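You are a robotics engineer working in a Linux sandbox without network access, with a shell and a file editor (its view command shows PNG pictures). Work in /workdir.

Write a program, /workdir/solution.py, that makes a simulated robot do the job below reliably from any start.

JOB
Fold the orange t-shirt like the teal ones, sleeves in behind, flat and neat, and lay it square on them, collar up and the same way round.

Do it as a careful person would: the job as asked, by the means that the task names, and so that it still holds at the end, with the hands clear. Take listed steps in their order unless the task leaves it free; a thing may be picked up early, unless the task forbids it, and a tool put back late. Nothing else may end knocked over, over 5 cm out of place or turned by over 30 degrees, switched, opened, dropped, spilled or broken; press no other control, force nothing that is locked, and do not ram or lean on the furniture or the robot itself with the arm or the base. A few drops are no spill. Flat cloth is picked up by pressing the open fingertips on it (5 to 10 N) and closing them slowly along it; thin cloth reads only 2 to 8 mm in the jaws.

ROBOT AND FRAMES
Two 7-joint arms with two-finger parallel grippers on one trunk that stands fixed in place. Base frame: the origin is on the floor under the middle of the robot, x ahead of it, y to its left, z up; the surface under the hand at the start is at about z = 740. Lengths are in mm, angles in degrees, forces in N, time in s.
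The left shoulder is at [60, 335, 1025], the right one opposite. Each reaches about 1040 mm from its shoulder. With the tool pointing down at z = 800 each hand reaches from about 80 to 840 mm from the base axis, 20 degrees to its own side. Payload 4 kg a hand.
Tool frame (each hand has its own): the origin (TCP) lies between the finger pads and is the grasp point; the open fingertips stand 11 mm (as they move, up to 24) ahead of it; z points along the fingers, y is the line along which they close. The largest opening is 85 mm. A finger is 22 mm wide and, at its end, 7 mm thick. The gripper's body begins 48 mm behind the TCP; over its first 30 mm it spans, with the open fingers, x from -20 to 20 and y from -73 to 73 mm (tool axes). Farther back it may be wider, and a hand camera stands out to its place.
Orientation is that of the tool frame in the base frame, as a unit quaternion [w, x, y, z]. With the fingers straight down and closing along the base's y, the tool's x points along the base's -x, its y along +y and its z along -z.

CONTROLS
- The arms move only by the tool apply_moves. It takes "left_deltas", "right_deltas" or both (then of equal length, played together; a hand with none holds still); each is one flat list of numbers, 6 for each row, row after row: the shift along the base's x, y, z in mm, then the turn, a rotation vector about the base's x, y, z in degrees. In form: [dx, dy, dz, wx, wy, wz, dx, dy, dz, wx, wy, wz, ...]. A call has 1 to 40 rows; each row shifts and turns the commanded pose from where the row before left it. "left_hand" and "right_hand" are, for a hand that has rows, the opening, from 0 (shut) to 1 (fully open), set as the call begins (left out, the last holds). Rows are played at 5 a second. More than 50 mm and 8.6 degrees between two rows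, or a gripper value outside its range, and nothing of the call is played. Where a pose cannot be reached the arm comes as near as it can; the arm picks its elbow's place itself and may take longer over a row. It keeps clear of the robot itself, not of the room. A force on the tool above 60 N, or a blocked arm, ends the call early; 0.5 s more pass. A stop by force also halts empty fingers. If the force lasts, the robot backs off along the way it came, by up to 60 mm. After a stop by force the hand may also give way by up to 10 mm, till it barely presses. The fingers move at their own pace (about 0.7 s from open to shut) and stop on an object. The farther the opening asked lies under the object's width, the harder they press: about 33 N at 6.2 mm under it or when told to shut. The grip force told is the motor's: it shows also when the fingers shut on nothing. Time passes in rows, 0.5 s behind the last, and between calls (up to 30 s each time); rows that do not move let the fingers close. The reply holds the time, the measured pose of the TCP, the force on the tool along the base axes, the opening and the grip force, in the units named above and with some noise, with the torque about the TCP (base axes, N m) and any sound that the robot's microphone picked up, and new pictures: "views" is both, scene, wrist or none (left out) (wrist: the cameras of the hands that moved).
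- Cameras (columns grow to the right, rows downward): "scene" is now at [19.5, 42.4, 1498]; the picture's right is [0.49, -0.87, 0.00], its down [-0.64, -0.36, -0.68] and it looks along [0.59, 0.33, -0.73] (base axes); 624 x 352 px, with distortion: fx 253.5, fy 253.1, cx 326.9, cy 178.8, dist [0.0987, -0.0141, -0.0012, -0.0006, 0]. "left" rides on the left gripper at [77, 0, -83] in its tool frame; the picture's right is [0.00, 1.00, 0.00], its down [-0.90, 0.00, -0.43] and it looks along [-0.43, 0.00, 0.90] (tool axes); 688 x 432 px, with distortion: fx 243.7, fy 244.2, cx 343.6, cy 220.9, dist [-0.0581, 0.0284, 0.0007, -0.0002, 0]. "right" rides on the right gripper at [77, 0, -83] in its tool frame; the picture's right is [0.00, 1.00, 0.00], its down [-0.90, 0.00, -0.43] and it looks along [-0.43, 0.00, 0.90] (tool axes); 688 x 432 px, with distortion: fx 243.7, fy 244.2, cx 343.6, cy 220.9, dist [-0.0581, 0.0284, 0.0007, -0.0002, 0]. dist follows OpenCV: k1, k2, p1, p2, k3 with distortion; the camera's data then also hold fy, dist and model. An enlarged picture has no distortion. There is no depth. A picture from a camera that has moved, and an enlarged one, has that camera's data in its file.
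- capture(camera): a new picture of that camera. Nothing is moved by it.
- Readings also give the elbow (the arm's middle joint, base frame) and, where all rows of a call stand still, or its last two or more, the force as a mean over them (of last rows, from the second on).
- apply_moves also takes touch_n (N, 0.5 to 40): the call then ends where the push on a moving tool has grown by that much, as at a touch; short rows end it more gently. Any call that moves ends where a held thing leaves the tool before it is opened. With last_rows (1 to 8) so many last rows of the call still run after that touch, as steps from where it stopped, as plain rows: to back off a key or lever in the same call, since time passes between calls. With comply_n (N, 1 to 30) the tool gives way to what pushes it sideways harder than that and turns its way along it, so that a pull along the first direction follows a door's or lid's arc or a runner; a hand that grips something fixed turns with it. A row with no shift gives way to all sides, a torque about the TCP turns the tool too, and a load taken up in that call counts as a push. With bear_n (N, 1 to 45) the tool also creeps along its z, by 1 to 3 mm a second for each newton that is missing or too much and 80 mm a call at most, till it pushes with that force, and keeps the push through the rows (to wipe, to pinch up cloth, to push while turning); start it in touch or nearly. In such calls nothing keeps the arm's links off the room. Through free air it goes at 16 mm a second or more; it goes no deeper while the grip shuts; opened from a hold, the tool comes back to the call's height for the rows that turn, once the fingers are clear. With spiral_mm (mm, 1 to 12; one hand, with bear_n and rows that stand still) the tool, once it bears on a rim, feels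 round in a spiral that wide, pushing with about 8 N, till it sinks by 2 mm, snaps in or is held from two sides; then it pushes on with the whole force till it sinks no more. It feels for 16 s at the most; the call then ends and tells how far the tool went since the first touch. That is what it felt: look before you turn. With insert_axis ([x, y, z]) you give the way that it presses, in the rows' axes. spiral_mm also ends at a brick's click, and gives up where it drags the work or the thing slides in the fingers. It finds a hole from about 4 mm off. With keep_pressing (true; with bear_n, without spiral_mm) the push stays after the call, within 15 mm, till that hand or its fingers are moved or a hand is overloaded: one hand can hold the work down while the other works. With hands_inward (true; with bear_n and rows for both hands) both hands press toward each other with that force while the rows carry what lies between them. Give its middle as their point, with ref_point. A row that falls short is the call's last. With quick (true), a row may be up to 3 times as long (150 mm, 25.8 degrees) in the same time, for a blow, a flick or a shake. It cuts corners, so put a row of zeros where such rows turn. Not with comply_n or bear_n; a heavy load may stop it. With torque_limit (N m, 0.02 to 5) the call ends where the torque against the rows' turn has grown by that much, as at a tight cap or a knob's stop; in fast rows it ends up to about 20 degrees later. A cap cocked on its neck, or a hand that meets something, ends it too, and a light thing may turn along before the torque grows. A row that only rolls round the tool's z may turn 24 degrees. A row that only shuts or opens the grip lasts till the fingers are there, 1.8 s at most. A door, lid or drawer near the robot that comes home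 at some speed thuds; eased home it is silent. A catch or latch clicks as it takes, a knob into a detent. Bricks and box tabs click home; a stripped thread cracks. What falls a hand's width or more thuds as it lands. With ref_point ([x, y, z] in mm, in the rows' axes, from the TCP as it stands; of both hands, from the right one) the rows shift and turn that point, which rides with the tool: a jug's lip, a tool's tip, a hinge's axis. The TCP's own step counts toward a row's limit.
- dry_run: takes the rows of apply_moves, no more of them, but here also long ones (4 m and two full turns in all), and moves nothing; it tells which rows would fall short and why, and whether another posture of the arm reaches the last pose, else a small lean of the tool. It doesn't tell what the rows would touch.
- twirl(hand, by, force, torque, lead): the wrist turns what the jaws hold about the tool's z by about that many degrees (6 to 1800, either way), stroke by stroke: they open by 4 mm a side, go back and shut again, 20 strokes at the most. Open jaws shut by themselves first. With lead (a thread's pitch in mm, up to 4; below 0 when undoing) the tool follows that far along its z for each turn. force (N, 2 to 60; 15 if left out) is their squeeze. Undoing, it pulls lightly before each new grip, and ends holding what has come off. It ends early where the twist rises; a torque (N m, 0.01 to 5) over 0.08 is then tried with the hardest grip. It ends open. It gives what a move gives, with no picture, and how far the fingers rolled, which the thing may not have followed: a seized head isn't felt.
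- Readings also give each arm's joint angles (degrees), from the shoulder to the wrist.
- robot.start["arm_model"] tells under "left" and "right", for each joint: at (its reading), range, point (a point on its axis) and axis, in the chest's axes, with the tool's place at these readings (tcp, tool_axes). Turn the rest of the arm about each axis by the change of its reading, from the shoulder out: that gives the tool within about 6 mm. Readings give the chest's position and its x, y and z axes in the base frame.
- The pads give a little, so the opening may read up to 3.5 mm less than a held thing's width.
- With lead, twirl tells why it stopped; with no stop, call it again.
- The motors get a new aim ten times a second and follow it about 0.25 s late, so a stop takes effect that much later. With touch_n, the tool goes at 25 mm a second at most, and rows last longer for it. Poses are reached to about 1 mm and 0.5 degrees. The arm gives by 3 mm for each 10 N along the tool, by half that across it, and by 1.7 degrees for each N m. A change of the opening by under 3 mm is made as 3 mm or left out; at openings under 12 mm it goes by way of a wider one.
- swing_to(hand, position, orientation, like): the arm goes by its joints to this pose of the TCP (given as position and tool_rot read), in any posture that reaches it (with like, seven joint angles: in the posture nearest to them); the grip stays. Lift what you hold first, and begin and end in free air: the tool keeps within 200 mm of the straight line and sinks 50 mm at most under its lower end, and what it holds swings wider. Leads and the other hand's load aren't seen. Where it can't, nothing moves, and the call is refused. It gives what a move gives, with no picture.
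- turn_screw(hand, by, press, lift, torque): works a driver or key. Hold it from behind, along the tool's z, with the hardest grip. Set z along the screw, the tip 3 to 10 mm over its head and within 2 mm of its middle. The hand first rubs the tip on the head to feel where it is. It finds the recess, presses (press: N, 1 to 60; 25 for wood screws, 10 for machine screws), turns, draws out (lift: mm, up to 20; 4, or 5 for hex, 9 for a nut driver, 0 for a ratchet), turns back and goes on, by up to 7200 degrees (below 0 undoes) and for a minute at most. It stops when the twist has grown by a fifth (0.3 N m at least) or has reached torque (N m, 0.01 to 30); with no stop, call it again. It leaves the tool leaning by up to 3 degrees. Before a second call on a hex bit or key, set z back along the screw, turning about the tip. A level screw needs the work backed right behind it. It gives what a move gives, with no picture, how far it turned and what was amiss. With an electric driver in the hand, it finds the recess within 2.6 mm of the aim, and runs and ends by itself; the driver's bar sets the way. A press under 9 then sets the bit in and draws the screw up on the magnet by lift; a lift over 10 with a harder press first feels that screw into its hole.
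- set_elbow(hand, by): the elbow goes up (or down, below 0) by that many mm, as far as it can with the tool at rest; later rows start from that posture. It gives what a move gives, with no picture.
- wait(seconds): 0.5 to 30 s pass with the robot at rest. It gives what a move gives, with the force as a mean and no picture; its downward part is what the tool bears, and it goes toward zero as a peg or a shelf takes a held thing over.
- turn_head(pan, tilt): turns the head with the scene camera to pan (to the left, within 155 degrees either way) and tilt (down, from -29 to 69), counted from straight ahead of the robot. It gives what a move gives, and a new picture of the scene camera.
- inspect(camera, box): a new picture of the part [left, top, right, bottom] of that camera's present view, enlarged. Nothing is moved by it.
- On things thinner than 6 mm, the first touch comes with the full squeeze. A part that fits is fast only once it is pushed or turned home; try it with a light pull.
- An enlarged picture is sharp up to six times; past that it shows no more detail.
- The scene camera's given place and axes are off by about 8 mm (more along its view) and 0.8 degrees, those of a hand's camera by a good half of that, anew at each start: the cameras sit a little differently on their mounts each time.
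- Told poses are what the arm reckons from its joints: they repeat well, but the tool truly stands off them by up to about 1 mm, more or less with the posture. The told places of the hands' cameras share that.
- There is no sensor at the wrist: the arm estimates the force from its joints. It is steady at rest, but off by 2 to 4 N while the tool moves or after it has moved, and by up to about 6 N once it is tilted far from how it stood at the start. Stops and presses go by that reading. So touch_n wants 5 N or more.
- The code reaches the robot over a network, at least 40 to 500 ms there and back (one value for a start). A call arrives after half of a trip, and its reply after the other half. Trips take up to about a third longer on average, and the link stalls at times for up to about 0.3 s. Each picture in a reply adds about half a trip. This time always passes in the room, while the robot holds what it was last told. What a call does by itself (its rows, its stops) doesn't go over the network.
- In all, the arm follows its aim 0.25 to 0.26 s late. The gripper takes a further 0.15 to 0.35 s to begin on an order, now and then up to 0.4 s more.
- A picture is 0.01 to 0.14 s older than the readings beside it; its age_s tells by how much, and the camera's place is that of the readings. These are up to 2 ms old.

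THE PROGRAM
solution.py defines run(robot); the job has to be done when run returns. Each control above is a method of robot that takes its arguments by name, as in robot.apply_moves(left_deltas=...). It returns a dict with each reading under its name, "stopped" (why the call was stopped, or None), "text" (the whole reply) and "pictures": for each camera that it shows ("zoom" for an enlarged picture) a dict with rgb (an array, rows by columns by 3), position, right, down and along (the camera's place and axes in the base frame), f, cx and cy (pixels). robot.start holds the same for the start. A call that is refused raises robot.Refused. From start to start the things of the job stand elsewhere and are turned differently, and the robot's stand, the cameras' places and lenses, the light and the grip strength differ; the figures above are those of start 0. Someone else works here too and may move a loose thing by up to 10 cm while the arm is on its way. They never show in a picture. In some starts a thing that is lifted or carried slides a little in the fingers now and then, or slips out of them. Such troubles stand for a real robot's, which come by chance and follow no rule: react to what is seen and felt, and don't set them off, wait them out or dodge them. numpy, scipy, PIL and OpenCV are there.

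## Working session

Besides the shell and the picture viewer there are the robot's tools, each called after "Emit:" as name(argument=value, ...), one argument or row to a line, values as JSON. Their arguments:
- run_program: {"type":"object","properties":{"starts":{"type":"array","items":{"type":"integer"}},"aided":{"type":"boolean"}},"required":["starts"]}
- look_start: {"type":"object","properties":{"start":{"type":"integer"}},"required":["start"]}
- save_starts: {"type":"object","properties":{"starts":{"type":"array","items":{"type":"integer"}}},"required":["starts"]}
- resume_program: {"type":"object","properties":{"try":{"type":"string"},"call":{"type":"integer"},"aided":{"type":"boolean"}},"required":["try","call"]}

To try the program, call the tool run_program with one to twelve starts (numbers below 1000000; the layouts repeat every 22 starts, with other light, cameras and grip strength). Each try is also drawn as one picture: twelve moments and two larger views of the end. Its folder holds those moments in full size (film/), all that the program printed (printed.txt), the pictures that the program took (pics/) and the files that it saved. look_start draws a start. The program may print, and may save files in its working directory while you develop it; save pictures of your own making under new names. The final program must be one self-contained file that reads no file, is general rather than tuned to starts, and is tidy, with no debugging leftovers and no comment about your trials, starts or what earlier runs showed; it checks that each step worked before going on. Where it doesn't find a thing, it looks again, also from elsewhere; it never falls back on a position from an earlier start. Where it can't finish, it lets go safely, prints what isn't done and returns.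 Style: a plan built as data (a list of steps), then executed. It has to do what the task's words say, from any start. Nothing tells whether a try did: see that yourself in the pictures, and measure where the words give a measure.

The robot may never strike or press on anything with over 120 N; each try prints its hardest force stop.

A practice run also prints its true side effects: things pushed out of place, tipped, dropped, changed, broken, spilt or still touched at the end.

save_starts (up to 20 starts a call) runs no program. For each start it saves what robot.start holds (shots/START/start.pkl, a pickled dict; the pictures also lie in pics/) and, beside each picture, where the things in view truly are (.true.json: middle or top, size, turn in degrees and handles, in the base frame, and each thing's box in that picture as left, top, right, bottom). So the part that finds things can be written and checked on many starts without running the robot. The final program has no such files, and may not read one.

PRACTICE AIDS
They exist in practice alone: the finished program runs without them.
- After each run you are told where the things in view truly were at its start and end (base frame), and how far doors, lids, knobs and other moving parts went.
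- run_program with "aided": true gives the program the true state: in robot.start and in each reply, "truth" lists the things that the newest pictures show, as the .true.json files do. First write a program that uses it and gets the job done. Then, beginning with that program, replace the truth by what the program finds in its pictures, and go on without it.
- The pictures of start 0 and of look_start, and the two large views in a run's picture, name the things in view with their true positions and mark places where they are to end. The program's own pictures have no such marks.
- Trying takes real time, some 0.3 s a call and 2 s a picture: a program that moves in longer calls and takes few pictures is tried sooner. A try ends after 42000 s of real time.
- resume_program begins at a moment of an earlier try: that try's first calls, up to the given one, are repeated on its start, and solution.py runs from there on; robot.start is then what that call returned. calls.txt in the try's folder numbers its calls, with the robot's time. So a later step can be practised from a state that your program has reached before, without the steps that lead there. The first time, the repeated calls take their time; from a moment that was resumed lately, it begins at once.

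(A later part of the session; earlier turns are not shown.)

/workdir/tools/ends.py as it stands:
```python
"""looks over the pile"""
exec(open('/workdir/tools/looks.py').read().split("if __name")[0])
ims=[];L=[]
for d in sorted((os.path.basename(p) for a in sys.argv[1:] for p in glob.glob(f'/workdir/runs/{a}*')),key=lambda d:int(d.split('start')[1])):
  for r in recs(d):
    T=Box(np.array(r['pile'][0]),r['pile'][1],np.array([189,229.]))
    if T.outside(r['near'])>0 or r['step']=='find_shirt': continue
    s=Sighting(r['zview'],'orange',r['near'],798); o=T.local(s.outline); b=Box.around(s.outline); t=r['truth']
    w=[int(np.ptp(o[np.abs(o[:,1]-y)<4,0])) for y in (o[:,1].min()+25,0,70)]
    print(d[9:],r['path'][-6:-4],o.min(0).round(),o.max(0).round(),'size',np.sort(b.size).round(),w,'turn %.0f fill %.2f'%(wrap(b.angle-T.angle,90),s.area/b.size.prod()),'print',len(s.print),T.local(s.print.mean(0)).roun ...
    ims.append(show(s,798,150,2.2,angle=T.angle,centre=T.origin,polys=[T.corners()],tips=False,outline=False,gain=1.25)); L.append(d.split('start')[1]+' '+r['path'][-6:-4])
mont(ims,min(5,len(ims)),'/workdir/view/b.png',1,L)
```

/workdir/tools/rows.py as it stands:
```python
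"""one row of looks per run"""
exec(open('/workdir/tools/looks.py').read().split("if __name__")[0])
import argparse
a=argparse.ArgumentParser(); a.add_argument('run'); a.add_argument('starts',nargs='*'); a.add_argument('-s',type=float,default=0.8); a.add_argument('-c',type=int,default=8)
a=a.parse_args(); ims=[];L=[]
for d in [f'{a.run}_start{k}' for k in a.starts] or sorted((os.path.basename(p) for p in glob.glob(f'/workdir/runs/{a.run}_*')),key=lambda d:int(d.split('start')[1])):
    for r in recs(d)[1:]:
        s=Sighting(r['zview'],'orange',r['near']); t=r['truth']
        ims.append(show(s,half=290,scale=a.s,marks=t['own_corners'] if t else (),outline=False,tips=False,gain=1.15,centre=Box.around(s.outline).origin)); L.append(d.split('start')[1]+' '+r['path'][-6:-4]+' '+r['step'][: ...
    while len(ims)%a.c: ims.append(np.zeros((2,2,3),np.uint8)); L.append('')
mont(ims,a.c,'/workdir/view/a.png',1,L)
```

Emit:
run_program(
  starts=[88,99,108,93,94,95,96,104,91,101,103,89],
  aided=true,
)

```text
start 88: the program ran to its end; ended at 433 s after 186 calls; force stops 0; side effects: none; picture: runs/021_start88/film.png
truly, at the start (base frame, mm): orange t-shirt middle [577.0, 426.0, 775.0], its own corners (two of the hem, then the upper outer ends) [[574.0, 380.0, 743.0], [588.0, 419.0, 741.0], [656.0, 458.0, 741.0], [472.0, 425.0, 741.0]], the middle of its top edge [572.0, 481.0, 746.0], 21% lying open; folded teal t-shirt middle [637.0, -76.0, 771.0], turned -66.0 degrees; folded teal t-shirt middle [644.0, -69.0, 750.0], turned -68.0 degrees
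truly, at the end (base frame, mm): orange t-shirt middle [661.0, 367.0, 745.0], its own corners (two of the hem, then the upper outer ends) [[451.0, 497.0, 752.0], [476.0, 181.0, 747.0], [770.0, 150.0, 747.0], [758.0, 605.0, 752.0]], the middle of its top edge [668.0, 384.0, 746.0], 70% lying open
t 432.8 real 6030 open hem first second onto_pile !(a move ended early (stopped in row 15 (right hand)) ?shirt shake open open open Halt('time cap')

start 99: the program ran to its end; ended at 263 s after 119 calls; force stops 0; side effects: none; picture: runs/021_start99/film.png
truly, at the start (base frame, mm): orange t-shirt middle [665.0, -389.0, 775.0], its own corners (two of the hem, then the upper outer ends) [[662.0, -343.0, 743.0], [654.0, -384.0, 741.0], [591.0, -432.0, 741.0], [769.0, -374.0, 741.0]], the middle of its top edge [677.0, -443.0, 746.0], 21% lying open; folded teal t-shirt middle [569.0, -14.0, 771.0], turned 114.0 degrees; folded teal t-shirt middle [561.0, -20.0, 750.0], turned 111.0 degrees
truly, at the end (base frame, mm): orange t-shirt middle [580.0, -11.0, 797.0], its own corners (two of the hem, then the upper outer ends) [[525.0, -79.0, 787.0], [473.0, 32.0, 792.0], [544.0, -19.0, 787.0], [528.0, -23.0, 796.0]], the middle of its top edge [478.0, -58.0, 783.0], 29% lying open
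t 262.5 real 4222 open hem first second onto_pile

start 108: the program ran to its end; ended at 278 s after 116 calls; force stops 0; side effects: none; picture: runs/021_start108/film.png
truly, at the start (base frame, mm): orange t-shirt middle [662.0, -381.0, 775.0], its own corners (two of the hem, then the upper outer ends) [[654.0, -336.0, 743.0], [650.0, -377.0, 741.0], [592.0, -431.0, 741.0], [764.0, -356.0, 741.0]], the middle of its top edge [679.0, -433.0, 746.0], 20% lying open; folded teal t-shirt middle [608.0, 85.0, 771.0], turned 88.0 degrees; folded teal t-shirt middle [598.0, 84.0, 750.0], turned 85.0 degrees
truly, at the end (base frame, mm): orange t-shirt middle [625.0, 81.0, 800.0], its own corners (two of the hem, then the upper outer ends) [[542.0, 53.0, 788.0], [555.0, 121.0, 788.0], [589.0, 92.0, 790.0], [579.0, 104.0, 796.0]], the middle of its top edge [520.0, 70.0, 789.0], 26% lying open
t 278.3 real 3768 open hem first second onto_pile

start 93: the program ran to its end; ended at 272 s after 132 calls; force stops 0; side effects: none; picture: runs/021_start93/film.png
truly, at the start (base frame, mm): orange t-shirt middle [589.0, -51.0, 775.0], its own corners (two of the hem, then the upper outer ends) [[587.0, -97.0, 743.0], [600.0, -58.0, 741.0], [668.0, -19.0, 741.0], [484.0, -53.0, 741.0]], the middle of its top edge [584.0, 4.0, 746.0], 20% lying open; folded teal t-shirt middle [563.0, -444.0, 771.0], turned -63.0 degrees; folded teal t-shirt middle [570.0, -440.0, 750.0], turned -66.0 degrees
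truly, at the end (base frame, mm): orange t-shirt middle [559.0, -450.0, 797.0], its own corners (two of the hem, then the upper outer ends) [[616.0, -397.0, 787.0], [656.0, -457.0, 790.0], [617.0, -406.0, 797.0], [589.0, -459.0, 797.0]], the middle of its top edge [660.0, -405.0, 783.0], 28% lying open; folded teal t-shirt middle [563.0, -444.0, 771.0], turned -63.0 degrees
t 271.5 real 3795 open hem first second onto_pile

start 94: the program ran to its end; ended at 266 s after 134 calls; force stops 0; side effects: none; picture: runs/021_start94/film.png
truly, at the start (base frame, mm): orange t-shirt middle [544.0, -128.0, 775.0], its own corners (two of the hem, then the upper outer ends) [[548.0, -174.0, 743.0], [557.0, -133.0, 741.0], [618.0, -85.0, 741.0], [441.0, -143.0, 741.0]], the middle of its top edge [532.0, -74.0, 746.0], 21% lying open; folded teal t-shirt middle [539.0, -402.0, 771.0], turned -95.0 degrees; folded teal t-shirt middle [549.0, -404.0, 750.0], turned -98.0 degrees
truly, at the end (base frame, mm): orange t-shirt middle [534.0, -398.0, 797.0], its own corners (two of the hem, then the upper outer ends) [[597.0, -368.0, 783.0], [611.0, -440.0, 786.0], [594.0, -382.0, 802.0], [582.0, -424.0, 800.0]], the middle of its top edge [640.0, -422.0, 785.0], 27% lying open; folded teal t-shirt middle [539.0, -402.0, 771.0], turned -95.0 degrees
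t 266.3 real 3779 open hem first second onto_pile

start 95: the program ran to its end; ended at 264 s after 134 calls; force stops 0; side effects: none; picture: runs/021_start95/film.png
truly, at the start (base frame, mm): orange t-shirt middle [515.0, -30.0, 775.0], its own corners (two of the hem, then the upper outer ends) [[503.0, -74.0, 743.0], [524.0, -39.0, 741.0], [599.0, -14.0, 741.0], [412.0, -10.0, 741.0]], the middle of its top edge [521.0, 25.0, 746.0], 20% lying open; folded teal t-shirt middle [573.0, -489.0, 771.0], turned -87.0 degrees; folded teal t-shirt middle [584.0, -483.0, 750.0], turned -90.0 degrees
truly, at the end (base frame, mm): orange t-shirt middle [566.0, -486.0, 798.0], its own corners (two of the hem, then the upper outer ends) [[629.0, -458.0, 783.0], [658.0, -533.0, 785.0], [609.0, -429.0, 800.0], [598.0, -474.0, 789.0]], the middle of its top edge [669.0, -489.0, 783.0], 25% lying open
t 264.4 real 3979 open hem first second onto_pile

start 96: the program ran to its end; ended at 252 s after 132 calls; force stops 0; side effects: none; picture: runs/021_start96/film.png
truly, at the start (base frame, mm): orange t-shirt middle [599.0, -27.0, 775.0], its own corners (two of the hem, then the upper outer ends) [[617.0, -69.0, 743.0], [611.0, -28.0, 741.0], [653.0, 38.0, 741.0], [506.0, -77.0, 741.0]], the middle of its top edge [569.0, 19.0, 746.0], 21% lying open; folded teal t-shirt middle [568.0, -392.0, 771.0], turned -60.0 degrees; folded teal t-shirt middle [574.0, -387.0, 750.0], turned -63.0 degrees
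truly, at the end (base frame, mm): orange t-shirt middle [560.0, -393.0, 798.0], its own corners (two of the hem, then the upper outer ends) [[591.0, -315.0, 786.0], [650.0, -382.0, 784.0], [600.0, -337.0, 792.0], [589.0, -368.0, 788.0]], the middle of its top edge [660.0, -345.0, 783.0], 28% lying open; folded teal t-shirt middle [568.0, -392.0, 771.0], turned -60.0 degrees
t 251.7 real 3626 open hem first second onto_pile

start 104: the program ran to its end; ended at 330 s after 138 calls; force stops 0; side effects: none; picture: runs/021_start104/film.png
truly, at the start (base frame, mm): orange t-shirt middle [579.0, -343.0, 775.0], its own corners (two of the hem, then the upper outer ends) [[582.0, -389.0, 743.0], [591.0, -349.0, 741.0], [652.0, -300.0, 741.0], [475.0, -360.0, 741.0]], the middle of its top edge [566.0, -290.0, 746.0], 21% lying open; folded teal t-shirt middle [500.0, -735.0, 771.0], turned -82.0 degrees; folded teal t-shirt middle [511.0, -724.0, 750.0], turned -84.0 degrees
truly, at the end (base frame, mm): orange t-shirt middle [487.0, -731.0, 796.0], its own corners (two of the hem, then the upper outer ends) [[551.0, -685.0, 788.0], [579.0, -761.0, 787.0], [510.0, -704.0, 789.0], [560.0, -737.0, 792.0]], the middle of its top edge [597.0, -721.0, 783.0], 28% lying open
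t 330.0 real 3932 open hem first second slide_pile_near onto_pile slide_pile_back

start 91: the program ran to its end; ended at 470 s after 184 calls; force stops 0; side effects: none; picture: runs/021_start91/film.png
truly, at the start (base frame, mm): orange t-shirt middle [561.0, -367.0, 775.0], its own corners (two of the hem, then the upper outer ends) [[572.0, -412.0, 743.0], [574.0, -370.0, 741.0], [627.0, -313.0, 741.0], [461.0, -399.0, 741.0]], the middle of its top edge [540.0, -315.0, 746.0], 20% lying open; folded teal t-shirt middle [614.0, -637.0, 771.0], turned -67.0 degrees; folded teal t-shirt middle [621.0, -630.0, 750.0], turned -70.0 degrees
truly, at the end (base frame, mm): orange t-shirt middle [545.0, -43.0, 745.0], its own corners (two of the hem, then the upper outer ends) [[581.0, -270.0, 742.0], [356.0, -219.0, 752.0], [376.0, 97.0, 741.0], [795.0, -17.0, 748.0]], the middle of its top edge [595.0, 140.0, 742.0], 90% lying open
t 468.8 real 6220 open hem first second open hem open hem open Halt('time cap')

start 101: the program ran to its end; ended at 285 s after 114 calls; force stops 0; side effects: none; picture: runs/021_start101/film.png
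truly, at the start (base frame, mm): orange t-shirt middle [399.0, 56.0, 775.0], its own corners (two of the hem, then the upper outer ends) [[406.0, 10.0, 743.0], [411.0, 51.0, 741.0], [469.0, 104.0, 741.0], [297.0, 33.0, 741.0]], the middle of its top edge [383.0, 109.0, 746.0], 21% lying open; folded teal t-shirt middle [368.0, -247.0, 771.0], turned -91.0 degrees; folded teal t-shirt middle [378.0, -244.0, 750.0], turned -93.0 degrees
truly, at the end (base frame, mm): orange t-shirt middle [356.0, -248.0, 800.0], its own corners (two of the hem, then the upper outer ends) [[422.0, -186.0, 788.0], [445.0, -283.0, 785.0], [393.0, -227.0, 815.0], [401.0, -281.0, 800.0]], the middle of its top edge [461.0, -255.0, 783.0], 26% lying open
t 284.7 real 3921 open hem first second onto_pile

start 103: the program ran to its end; ended at 239 s after 111 calls; force stops 0; side effects: none; picture: runs/021_start103/film.png
truly, at the start (base frame, mm): orange t-shirt middle [451.0, 9.0, 775.0], its own corners (two of the hem, then the upper outer ends) [[443.0, -37.0, 743.0], [461.0, 1.0, 741.0], [532.0, 33.0, 741.0], [346.0, 18.0, 741.0]], the middle of its top edge [451.0, 64.0, 746.0], 20% lying open; folded teal t-shirt middle [521.0, -217.0, 771.0], turned -84.0 degrees; folded teal t-shirt middle [533.0, -209.0, 750.0], turned -87.0 degrees
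truly, at the end (base frame, mm): orange t-shirt middle [508.0, -217.0, 799.0], its own corners (two of the hem, then the upper outer ends) [[579.0, -194.0, 785.0], [579.0, -229.0, 790.0], [575.0, -195.0, 800.0], [543.0, -236.0, 801.0]], the middle of its top edge [622.0, -210.0, 783.0], 27% lying open
t 238.6 real 3634 open hem first second onto_pile

start 89: the program ran to its end; ended at 255 s after 112 calls; force stops 0; side effects: none; picture: runs/021_start89/film.png
truly, at the start (base frame, mm): orange t-shirt middle [484.0, -248.0, 775.0], its own corners (two of the hem, then the upper outer ends) [[494.0, -293.0, 743.0], [497.0, -251.0, 741.0], [551.0, -195.0, 741.0], [384.0, -278.0, 741.0]], the middle of its top edge [464.0, -196.0, 746.0], 21% lying open; folded teal t-shirt middle [373.0, -551.0, 771.0], turned -83.0 degrees; folded teal t-shirt middle [385.0, -541.0, 750.0], turned -85.0 degrees
truly, at the end (base frame, mm): orange t-shirt middle [362.0, -544.0, 797.0], its own corners (two of the hem, then the upper outer ends) [[435.0, -494.0, 787.0], [448.0, -575.0, 788.0], [390.0, -523.0, 807.0], [411.0, -549.0, 789.0]], the middle of its top edge [475.0, -536.0, 785.0], 28% lying open
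t 254.8 real 3516 open hem first second onto_pile
```

```bash
cd /workdir; sed -n '/== fold_onto_pile/,$p' runs/021_start88/log.txt | cut -c1-330
```

```text
== fold_onto_pile
#89 [2641s t=207.6] mv5 l:[380,350,300,3,0,0] F[1,0,-1] w84.7 j3=-42 e-17 r:[594,-94,329,24,0,0] F[0,1,-2] w84.7 j3=-9 e-19 
#90 [2644s t=208.5] mv2 l:[381,350,300,3,0,0] F[1,0,-1] w84.7 j3=-42 e-18 r:[594,-97,331,24,0,0] F[-1,0,-1] w84.7 j3=-9 e-18 
LOOK 7 teal [633.3 -77. ] 37852.0 1267 [{'name': 'folded teal t-shirt', 'centre': [637.0, -76.0, 771.0], 'size': [189.0, 229.0, 21.0], 'yaw': -66.0, 'tilt': 0, 'foot_top_z': [761.0, 782.0]}, {'name': 'folded teal t-shirt', 'centre': [644.0, -69.0, 750.0], 'size': [189.0, 229.0, 21.0], 'yaw': -68.0, 'tilt': 0, 'foot_top_z': [738.
#93 [2656s t=211.8] mv8 l:[793,377,125,6,14,0] F[2,2,0] w84.7 j3=-33 e-72 r:[515,296,125,16,36,18] F[-1,0,0] w84.7 j3=27 e71 
#94 [2662s t=214.2] swing_to l:[793,377,124,6,14,0] F[-2,1,-1] w84.7 j3=0 e-4 
#95 [2670s t=216.9] swing_to r:[516,296,125,16,36,18] F[1,1,0] w84.7 j3=2 e1 
#96 [2676s t=218.8] mv3 l:[691,347,72,6,-8,-1] F[0,0,-2] w84.7 j3=0 e-3 r:[619,327,77,16,36,18] F[1,2,1] w84.7 j3=-4 e-14 
drift orange [-4.  0.] 0.0
#97 [2712s t=221.0] mv3 l:[690,347,8,5,-8,-1] F[1,0,-1] w50.0 j3=0 e-3 r:[620,325,13,16,35,10] F[0,1,0] w50.0 j3=-5 e-14 
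#98 [2741s t=222.0] mv2 bear_n l:[690,346,3,5,-8,-1] F[0,0,5] w50.4 j3=0 e-4 r:[624,327,7,16,35,10] F[-1,0,4] w50.0 j3=-5 e-13 
#99 [2842s t=224.2] mv1 bear_n l:[692,346,6,5,-7,-1] F[2,0,9] w8.0 j3=0 e-4 r:[631,329,10,16,35,10] F[0,0,9] w7.3 j3=-5 e-13 
#100 [2942s t=226.9] mv10 l:[687,349,272,6,-1,0] F[-1,1,-1] w7.7 j3=1 e-2 r:[618,324,275,17,35,20] F[2,1,-1] w6.6 j3=-11 e-22 
#101 [3113s t=232.0] mv21 l:[755,20,294,103,20,-12] F[-1,1,-1] w7.3 j3=14 e17 r:[784,-47,298,114,12,40] F[1,0,2] w6.3 j3=-58 e-72 
drift teal [0. 0.] 0.0
#102 [3215s t=234.8] set_elbow r:[784,-46,298,114,12,40] F[1,0,2] w6.3 j3=-58 e-72 
#103 [3370s t=238.4] mv17 l:[570,-63,109,104,15,-1] F[-1,0,-1] w7.3 j3=20 e49 r:[603,-127,115,115,-2,39] F[0,1,1] w5.9 j3=-61 e-184 stopped in row 15 (right hand): the arm was blocked (upper arm on something outside); the commanded pose is now the measured one the right upper arm :  stopped in row 15 (r: the arm was blocked (upp
#104 [3475s t=241.0] mv9 l:[612,-43,159,104,10,-4] F[0,0,-2] w7.3 j3=16 e35 r:[644,-110,163,115,-7,36] F[0,1,-1] w5.9 j3=-59 e-141  the right upper arm : 
PRINT   Setback: a move ended early (stopped in row 15 (right hand): the arm was blocked (upper arm on something outside); the commanded pose is now the measured one)
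#105 [3525s t=242.5] mv1 l:[612,-43,159,104,10,-4] F[0,1,-2] w39.9 j3=16 e35 
#106 [3754s t=251.6] mv40 l:[380,883,300,192,0,4] F[1,1,-1] w39.9 j3=44 e54 r:[681,413,540,142,42,62] F[2,2,1] w5.9 j3=-49 e-14  right hand out of re: row 36 (row 36: joint 4 at its end (1 is at the shoulder); short by 33.0 mm and 3.0 degrees)
#107 [3857s t=256.6] mv16 l:[379,883,300,192,0,4] F[2,2,0] w39.9 j3=44 e54 r:[451,15,79,138,3,2] F[0,-2,-1] w5.2 j3=-43 e-133 
#108 [3879s t=257.6] mv1 r:[451,16,110,138,3,2] F[0,0,-2] w5.2 j3=-46 e-134 
#109 [3899s t=259.1] mv1 l:[379,883,300,192,0,4] F[3,1,-1] w30.1 j3=44 e54 r:[450,15,110,138,3,2] F[0,0,-1] w30.1 j3=-46 e-134 
#110 [3905s t=260.2] mv2 l:[379,881,378,192,0,12] F[2,2,-1] w30.1 j3=46 e52 r:[448,14,188,138,3,2] F[0,0,-2] w30.1 j3=-49 e-126 
PRINT Step: find the orange shirt
== find_shirt
#111 [3907s t=261.3] turn_head  
#112 [3914s t=266.4] mv13 l:[476,383,438,0,15,0] F[-2,0,-1] w85.0 j3=-28 e-14 r:[476,-380,437,0,15,0] F[0,-2,0] w85.0 j3=-6 e-4 
#113 [3919s t=268.1] mv2 l:[477,378,436,0,15,0] F[-2,2,0] w85.0 j3=-29 e-14 r:[476,-380,437,0,15,0] F[0,-2,0] w85.0 j3=-6 e-4 
#114 [3923s t=270.5] mv4 l:[462,151,440,-28,0,-4] F[-1,2,-1] w85.0 j3=-43 e-66 r:[380,-350,300,-3,0,0] F[-1,-1,-2] w85.0 j3=-8 e-2 
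#115 [3929s t=274.0] swing_to l:[463,150,440,-28,0,-4] F[1,1,-2] w85.0 j3=-1 e-4 
#116 [3930s t=274.9] mv2 l:[462,150,439,-29,0,-4] F[1,1,-1] w85.0 j3=-1 e-4 r:[380,-350,300,-3,0,0] F[-1,-1,-1] w85.0 j3=-8 e-2 
LOOK 8 orange [494.2  84.7] 47772.0 1010 {'name': 'orange t-shirt', 'centre': [485.0, 71.0, 760.0], 'corners': [[425.0, 197.0, 755.0], [443.0, -67.0, 769.0], [599.0, 24.0, 749.0], [514.0, 237.0, 754.0]], 'top_z': 799.0, 'own_corners': [[535.0, 165.0, 742.0], [511.0, 41.0, 745.0], [527.0, 74.0, 741.0], [473.0, 209.0, 747.0]], 'li
drift teal [0. 0.] 0
free [] False
PRINT Step: bring the shirt clear of the pile and within reach of both hands
== shake_out
#120 [3942s t=278.6] mv8 l:[440,-63,149,-112,0,0] F[0,0,0] w85.0 j3=-43 e-116 r:[380,-350,300,-3,0,0] F[0,-1,0] w85.0 j3=-8 e-2 
#121 [3947s t=281.4] swing_to l:[440,-64,148,-113,0,0] F[0,1,-1] w85.0 j3=2 e-0 
#122 [3951s t=282.3] mv2 l:[439,-63,150,-113,0,0] F[0,0,-1] w85.0 j3=1 e-1 r:[380,-350,300,-3,0,0] F[0,-2,0] w85.0 j3=-8 e-2 
drift orange [ 4. 12.] 0.0
#123 [3968s t=284.6] mv4 l:[440,-64,8,-113,0,0] F[0,1,1] w29.7 j3=0 e-3 
#124 [3985s t=285.8] mv3 bear_n l:[440,-64,0,-113,0,0] F[-1,1,1] w29.7 j3=0 e-3 
#125 [4069s t=291.4] mv1 bear_n l:[440,-65,0,-113,0,0] F[-1,1,7] w4.9 j3=0 e-5 
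#126 [4201s t=300.9] mv40 l:[480,313,214,-69,0,0] F[-1,1,-2] w3.8 j3=17 e28 r:[380,-350,300,-3,0,0] F[-1,0,0] w85.0 j3=-8 e-3 
#127 [4230s t=303.2] mv8 l:[479,80,4,-97,0,1] F[-1,2,-1] w3.8 j3=6 e15 r:[380,-350,300,-3,0,0] F[-1,0,-2] w85.0 j3=-8 e-2 
#128 [4253s t=305.2] mv1 l:[479,80,4,-97,0,0] F[0,2,0] w25.9 j3=6 e15 
#129 [4263s t=306.4] mv2 l:[480,81,83,-97,0,0] F[0,0,0] w25.9 j3=6 e14 
#130 [4267s t=309.4] mv11 l:[299,339,523,1,16,-1] F[0,1,0] w84.7 j3=24 e-131 r:[380,-350,300,-3,0,0] F[1,-1,-1] w85.0 j3=-8 e-2 
#131 [4271s t=312.6] swing_to l:[300,339,523,1,16,-1] F[0,2,1] w84.7 j3=2 e-2 
#132 [4273s t=313.6] mv2 l:[300,340,524,1,16,0] F[0,0,0] w84.7 j3=1 e1 r:[380,-350,300,-3,0,0] F[0,0,-2] w85.0 j3=-8 e-2 
LOOK 9 orange [460.2 244.7] 45888.0 1193 {'name': 'orange t-shirt', 'centre': [466.0, 229.0, 760.0], 'corners': [[370.0, 218.0, 753.0], [489.0, 85.0, 763.0], [555.0, 325.0, 754.0], [361.0, 388.0, 749.0]], 'top_z': 797.0, 'own_corners': [[489.0, 311.0, 742.0], [499.0, 244.0, 743.0], [511.0, 267.0, 764.0], [376.0, 378.0, 748.0]], 
drift teal [0. 0.] 0
free [] False
PRINT Step: open it out
== open_out
free [] False
site [735. 330.] -180.0 90.0 50 4.2
#136 [4285s t=319.7] mv13 l:[372,374,140,133,-3,3] F[0,1,-1] w84.7 j3=-34 e-60 r:[489,89,141,91,0,0] F[-1,1,-2] w85.0 j3=-26 e-69 
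#137 [4289s t=322.0] swing_to l:[373,374,140,133,-3,3] F[0,2,0] w84.7 j3=2 e-0 
#138 [4292s t=324.6] swing_to r:[488,89,141,91,0,0] F[-1,0,-1] w85.0 j3=-1 e-8 
#139 [4296s t=325.6] mv2 l:[372,375,141,133,-2,3] F[1,1,0] w84.7 j3=2 e-1 r:[489,90,140,91,0,0] F[0,-1,-2] w85.0 j3=-2 e-8 
drift orange [0. 0.] -3.0
#140 [4307s t=327.4] mv4 l:[372,375,4,133,-3,3] F[1,1,0] w29.7 j3=3 e6 r:[488,91,4,91,0,0] F[1,-1,2] w29.7 j3=-2 e-11 
#141 [4319s t=328.4] mv2 bear_n l:[372,375,2,133,-3,3] F[0,2,12] w30.4 j3=3 e5 r:[489,91,4,91,0,0] F[-1,-2,7] w30.1 j3=-2 e-12 
#142 [4450s t=333.9] mv1 bear_n l:[372,374,3,133,-3,3] F[-1,2,6] w4.5 j3=4 e6 r:[487,93,4,91,0,0] F[-2,0,7] w4.5 j3=-2 e-11 
#143 [4506s t=336.5] mv10 l:[350,420,372,123,0,0] F[1,2,-2] w2.4 j3=9 e-3 r:[405,140,369,80,0,3] F[1,-2,-2] w4.5 j3=-2 e-9 
#144 [4573s t=339.7] mv24 touch_n l:[344,450,372,123,0,0] F[0,-1,-1] w2.4 j3=12 e-2 r:[411,111,370,80,0,4] F[0,1,-2] w4.5 j3=-3 e-8  a touch in row 9; it: 
#145 [4625s t=342.1] mv18 touch_n l:[342,457,372,122,0,0] F[2,-3,0] w2.4 j3=13 e-2 r:[412,103,369,80,0,4] F[-2,3,-3] w4.5 j3=-3 e-9  a touch in row 5; it: 
#146 [4660s t=343.6] mv4 l:[325,504,375,111,0,0] F[1,0,-1] w2.4 j3=17 e-1 r:[326,157,377,69,0,4] F[0,1,-2] w4.5 j3=-2 e-8 
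#147 [4753s t=347.3] mv15 l:[735,502,8,111,0,0] F[0,-2,0] w2.4 j3=13 e21 r:[735,158,12,69,16,16] F[-2,2,2] w4.5 j3=-4 e-11 
#148 [4783s t=348.6] mv1 l:[734,503,7,111,0,0] F[0,-1,-2] w26.2 j3=13 e21 r:[735,157,11,69,16,16] F[1,-1,2] w25.9 j3=-4 e-11 
#149 [4806s t=349.6] mv2 l:[734,503,86,111,0,0] F[-1,3,0] w26.2 j3=14 e18 r:[726,149,87,69,16,16] F[1,0,-1] w26.2 j3=-4 e-11 
#150 [4824s t=354.5] mv12 l:[443,330,517,0,12,0] F[-2,1,0] w85.0 j3=-21 e-13 r:[381,-349,300,-3,0,0] F[0,1,0] w85.0 j3=15 e3 
#151 [4829s t=356.2] mv2 l:[441,330,520,0,12,0] F[-1,1,-2] w85.0 j3=-21 e-12 r:[379,-351,300,-3,0,0] F[1,1,-1] w85.0 j3=15 e3 
LOOK 10 orange [664.8 270.6] 64836.0 97 {'name': 'orange t-shirt', 'centre': [686.0, 261.0, 752.0], 'corners': [[499.0, 314.0, 744.0], [591.0, 113.0, 745.0], [768.0, 162.0, 759.0], [740.0, 502.0, 753.0]], 'top_z': 782.0, 'own_corners': [[503.0, 303.0, 743.0], [594.0, 156.0, 742.0], [626.0, 212.0, 746.0], [747.0, 495.0, 741.0]], 
drift teal [0. 0.] 0
free [] False
PRINT Step: open it out
== open_out
free [] False
site [735. 330.] -180.0 90.0 50 3.9
#155 [4851s t=362.8] mv13 l:[746,487,141,91,4,0] F[0,2,-1] w85.0 j3=-8 e-16 r:[605,128,141,-92,4,4] F[0,0,-1] w85.0 j3=4 e1 
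#156 [4857s t=364.6] mv2 l:[747,485,139,91,4,0] F[0,3,0] w85.0 j3=-8 e-16 r:[605,128,141,-92,4,4] F[0,0,-2] w85.0 j3=4 e2 
drift orange [-4.  0.] 0.0
#157 [4895s t=367.5] mv4 l:[746,487,3,91,0,0] F[0,1,0] w30.4 j3=-9 e-20 r:[605,129,4,-93,0,4] F[0,0,-2] w29.7 j3=2 e0 
#158 [4914s t=368.4] mv2 bear_n l:[747,486,0,91,0,0] F[0,-1,7] w30.8 j3=-9 e-20 r:[607,130,2,-93,1,4] F[0,-2,8] w30.4 j3=3 e0 
#159 [5064s t=374.0] mv1 bear_n l:[747,487,0,91,0,0] F[-2,-1,8] w3.1 j3=-9 e-18 r:[608,131,3,-93,1,4] F[0,0,6] w7.7 j3=3 e1 
#160 [5149s t=377.5] mv11 l:[534,495,368,102,0,0] F[0,-1,1] w3.1 j3=-7 e-16 r:[463,140,367,-82,0,12] F[0,-1,0] w6.6 j3=-1 e-5 
#161 [5245s t=381.7] mv16 touch_n l:[544,548,369,102,0,0] F[0,-2,-2] w3.1 j3=-6 e-14 r:[454,87,367,-82,0,12] F[0,1,-2] w6.6 j3=-1 e-5  a touch in row 14; i: 
#162 [5289s t=383.7] mv6 l:[325,564,374,113,0,0] F[2,-1,-2] w3.1 j3=1 e-1 r:[324,96,375,-71,0,0] F[2,3,-1] w6.3 j3=-1 e-6 
#163 [5367s t=387.4] mv15 l:[736,566,8,113,0,4] F[-1,-2,0] w3.1 j3=1 e-3 r:[735,96,11,-71,12,12] F[-1,1,1] w6.3 j3=-1 e-6 
#164 [5399s t=389.4] mv1 l:[735,567,9,113,0,4] F[1,0,1] w26.2 j3=1 e-3 r:[735,94,10,-71,12,12] F[0,1,-2] w26.2 j3=-1 e-5 
#165 [5412s t=390.4] mv2 l:[734,565,86,113,4,4] F[1,0,-1] w26.2 j3=0 e-3 r:[729,87,87,-71,12,12] F[-1,0,0] w26.2 j3=-0 e-5 
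#166 [5433s t=395.2] mv13 l:[444,330,518,0,12,0] F[1,2,-1] w85.0 j3=-28 e-18 r:[381,-348,299,-3,0,0] F[0,0,-2] w85.0 j3=-13 e-5 
#167 [5439s t=397.0] mv2 l:[440,329,520,0,12,0] F[2,3,-1] w85.0 j3=-28 e-15 r:[379,-351,301,-3,0,0] F[1,0,-2] w85.0 j3=-13 e-4 
LOOK 11 orange [633.8 333.7] 93864.0 0 {'name': 'orange t-shirt', 'centre': [653.0, 325.0, 747.0], 'corners': [[507.0, 428.0, 748.0], [448.0, 211.0, 742.0], [755.0, 119.0, 771.0], [752.0, 578.0, 758.0]], 'top_z': 772.0, 'own_corners': [[588.0, 272.0, 753.0], [717.0, 176.0, 754.0], [448.0, 221.0, 745.0], [752.0, 578.0, 758.0]], '
drift teal [0. 0.] 0
free ['cuffs'] (0.42, True)
PRINT Step: open it out
== open_out
free ['cuffs'] (0.42, True)
site [735. 330.] -180.0 90.0 50 4.0
#171 [5465s t=404.0] mv9 l:[752,567,141,68,8,8] F[1,1,-1] w85.0 j3=10 e14 r:[464,220,139,39,0,4] F[0,-1,-1] w85.0 j3=-29 e-58 
#172 [5469s t=405.0] mv2 l:[752,569,143,68,8,8] F[0,0,-1] w85.0 j3=10 e13 r:[466,219,140,39,0,4] F[0,-1,0] w85.0 j3=-29 e-59 
drift orange [-4.  0.] 0.0
#173 [5486s t=406.8] mv4 l:[751,569,4,68,3,7] F[-1,1,-1] w29.7 j3=10 e14 r:[465,219,3,39,0,0] F[-2,-1,1] w29.7 j3=-27 e-60 
#174 [5508s t=407.8] mv2 bear_n l:[752,569,2,68,3,7] F[-3,0,6] w30.4 j3=10 e14 r:[466,220,2,39,0,0] F[-2,-2,7] w30.1 j3=-27 e-61 
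#175 [5658s t=413.3] mv1 bear_n l:[751,571,2,68,3,7] F[-4,2,7] w3.1 j3=10 e15 r:[466,221,3,39,0,0] F[1,1,8] w3.8 j3=-27 e-59 
#176 [5736s t=416.3] mv11 l:[539,560,367,88,0,0] F[0,0,0] w3.1 j3=13 e19 r:[394,158,370,58,0,8] F[2,0,-1] w3.5 j3=-36 e-60 
#177 [5809s t=419.1] mv10 touch_n l:[554,598,367,87,0,0] F[-2,-2,0] w3.1 j3=13 e16 r:[380,118,370,58,0,8] F[0,3,-1] w3.5 j3=-38 e-70 stopped in row 10 (right hand): the force on the tool changed by as much as was asked; the commanded pose now lies on the row's line, as far along as the tool got stopped in row 10 (r: the force on
#178 [5859s t=421.2] mv7 l:[323,586,376,108,0,0] F[-1,-3,-2] w3.1 j3=21 e14 r:[324,76,374,78,0,0] F[0,3,-2] w3.5 j3=-37 e-68 
#179 [5957s t=425.1] mv15 l:[736,584,7,107,4,0] F[-1,-1,0] w3.1 j3=15 e22 r:[734,76,10,78,12,8] F[-1,1,0] w3.5 j3=-29 e-49 
#180 [5989s t=426.6] mv1 l:[737,586,8,107,4,0] F[1,2,0] w25.9 j3=15 e21 r:[735,74,10,78,12,8] F[0,0,-2] w25.5 j3=-28 e-51 
#181 [6006s t=427.6] mv2 l:[734,586,86,107,4,0] F[0,2,-2] w25.9 j3=15 e18 r:[728,70,87,78,12,8] F[1,1,0] w25.5 j3=-29 e-50 
#182 [6019s t=431.8] mv12 l:[442,329,519,0,12,0] F[-1,1,0] w85.0 j3=-20 e-11 r:[380,-349,300,-3,0,0] F[0,1,-1] w85.0 j3=-17 e-5 
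#183 [6023s t=432.8] mv2 l:[443,331,518,0,12,0] F[0,1,0] w85.0 j3=-20 e-12 r:[380,-351,300,-3,0,0] F[0,-1,0] w85.0 j3=-17 e-5 
LOOK 12 orange [624.7 358.4] 105672.0 0 {'name': 'orange t-shirt', 'centre': [661.0, 367.0, 745.0], 'corners': [[451.0, 497.0, 752.0], [476.0, 181.0, 747.0], [789.0, 149.0, 753.0], [773.0, 599.0, 750.0]], 'top_z': 770.0, 'own_corners': [[451.0, 497.0, 752.0], [476.0, 181.0, 747.0], [770.0, 150.0, 747.0], [758.0, 605.0, 752.0]], 
drift teal [0. 0.] 0
free ['hem', 'cuffs', 'left side', 'right side'] (0.22, False)
PRINT Step: lay it flat, print up
== lay_by_hem
Traceback (most recent call last):
  File "solution.py", line 1690, in run
    try: _run(robot)
         ~~~~^^^^^^^
  File "solution.py", line 1571, in run
    step.do(job)
    ~~~~~~~^^^^^
  File "solution.py", line 1642, in do
    if job.arms.reading["t"] > P.get("cap", 9999): raise Halt("time cap")
                                                   ^^^^^^^^^^^^^^^^^^^^^^
<run_path>.Halt: time cap
```

```bash
cd /workdir && sed -i "s/or r\['step'\]=='find_shirt'/or r['step'] in ('find_shirt','stereoA0','stereoA1','stereoB0','stereoB1')/" tools/ends.py; python3 tools/ends.py 021; python3 tools/rows.py 021 88 91 -s 0.9 -c 6
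```

```text
89 08 [-116. -112.] [ 97. 115.] size [213. 226.] [174, 196, 203] turn -1 fill 0.86 print 768 [  9. -19.] (824.0, array([-46.,  36., -22.,   6.,   0.]))
93 08 [ -88. -112.] [107. 117.] size [195. 225.] [161, 185, 192] turn -3 fill 0.89 print 927 [  8. -22.] (821.0, array([-16.,  55.,  -8.,  27.,  11.]))
93 11 [ -87. -111.] [108. 118.] size [195. 225.] [162, 186, 192] turn -3 fill 0.89 print 931 [  7. -22.] (820.0, array([-16.,  55.,  -8.,  27.,  11.]))
94 08 [ -95. -105.] [106. 116.] size [201. 221.] [166, 189, 197] turn 1 fill 0.87 print 858 [ 12. -17.] (822.0, array([-40.,  30., -25.,  17.,  10.]))
94 11 [ -96. -106.] [106. 117.] size [202. 222.] [166, 190, 199] turn 1 fill 0.87 print 931 [ 10. -16.] (820.0, array([-40.,  30., -26.,  17.,  10.]))
95 08 [ -85. -107.] [ 92. 113.] size [177. 219.] [157, 173, 172] turn 1 fill 0.90 print 769 [ 16. -23.] (825.0, array([-23.,  54., -54.,  -9.,  10.]))
95 11 [ -85. -108.] [ 91. 113.] size [176. 220.] [158, 174, 171] turn 1 fill 0.91 print 798 [ 15. -23.] (822.0, array([-23.,  53., -53.,  -9.,  10.]))
96 08 [ -94. -107.] [101. 116.] size [194. 221.] [168, 188, 191] turn -2 fill 0.90 print 1063 [  9. -20.] (824.0, array([-53.,  33., -30.,  -8.,   7.]))
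96 11 [ -95. -107.] [101. 116.] size [196. 221.] [169, 189, 192] turn -2 fill 0.90 print 1021 [ 10. -21.] (821.0, array([-53.,  34., -30.,  -8.,   7.]))
99 08 [-101. -108.] [103. 111.] size [204. 220.] [178, 198, 196] turn 0 fill 0.90 print 887 [  3. -15.] (825.0, array([-42.,  81.,   5.,   8.,  -3.]))
101 08 [ -87. -113.] [100. 109.] size [186. 221.] [163, 181, 184] turn 1 fill 0.90 print 880 [ 10. -21.] (830.0, array([-60.,  36., -19.,  35.,   8.]))
103 08 [ -95. -115.] [104. 114.] size [199. 228.] [170, 187, 191] turn -1 fill 0.88 print 1025 [  2. -23.] (822.0, array([-15.,  20., -14.,  23.,   6.]))
104 10 [ -96. -111.] [108. 113.] size [202. 220.] [175, 192, 202] turn -3 fill 0.90 print 861 [ 14. -19.] (821.0, array([-30.,  50., -18.,  22.,  14.]))
104 13 [-102. -117.] [102. 110.] size [202. 221.] [176, 192, 200] turn -5 fill 0.90 print 895 [  2. -23.] (821.0, array([-36.,  44., -26.,  17.,   9.]))
108 08 [ -93. -116.] [ 91. 108.] size [184. 219.] [173, 181, 175] turn -3 fill 0.91 print 978 [ -4. -17.] (830.0, array([-33.,  36.,   8.,  19., -16.]))
```

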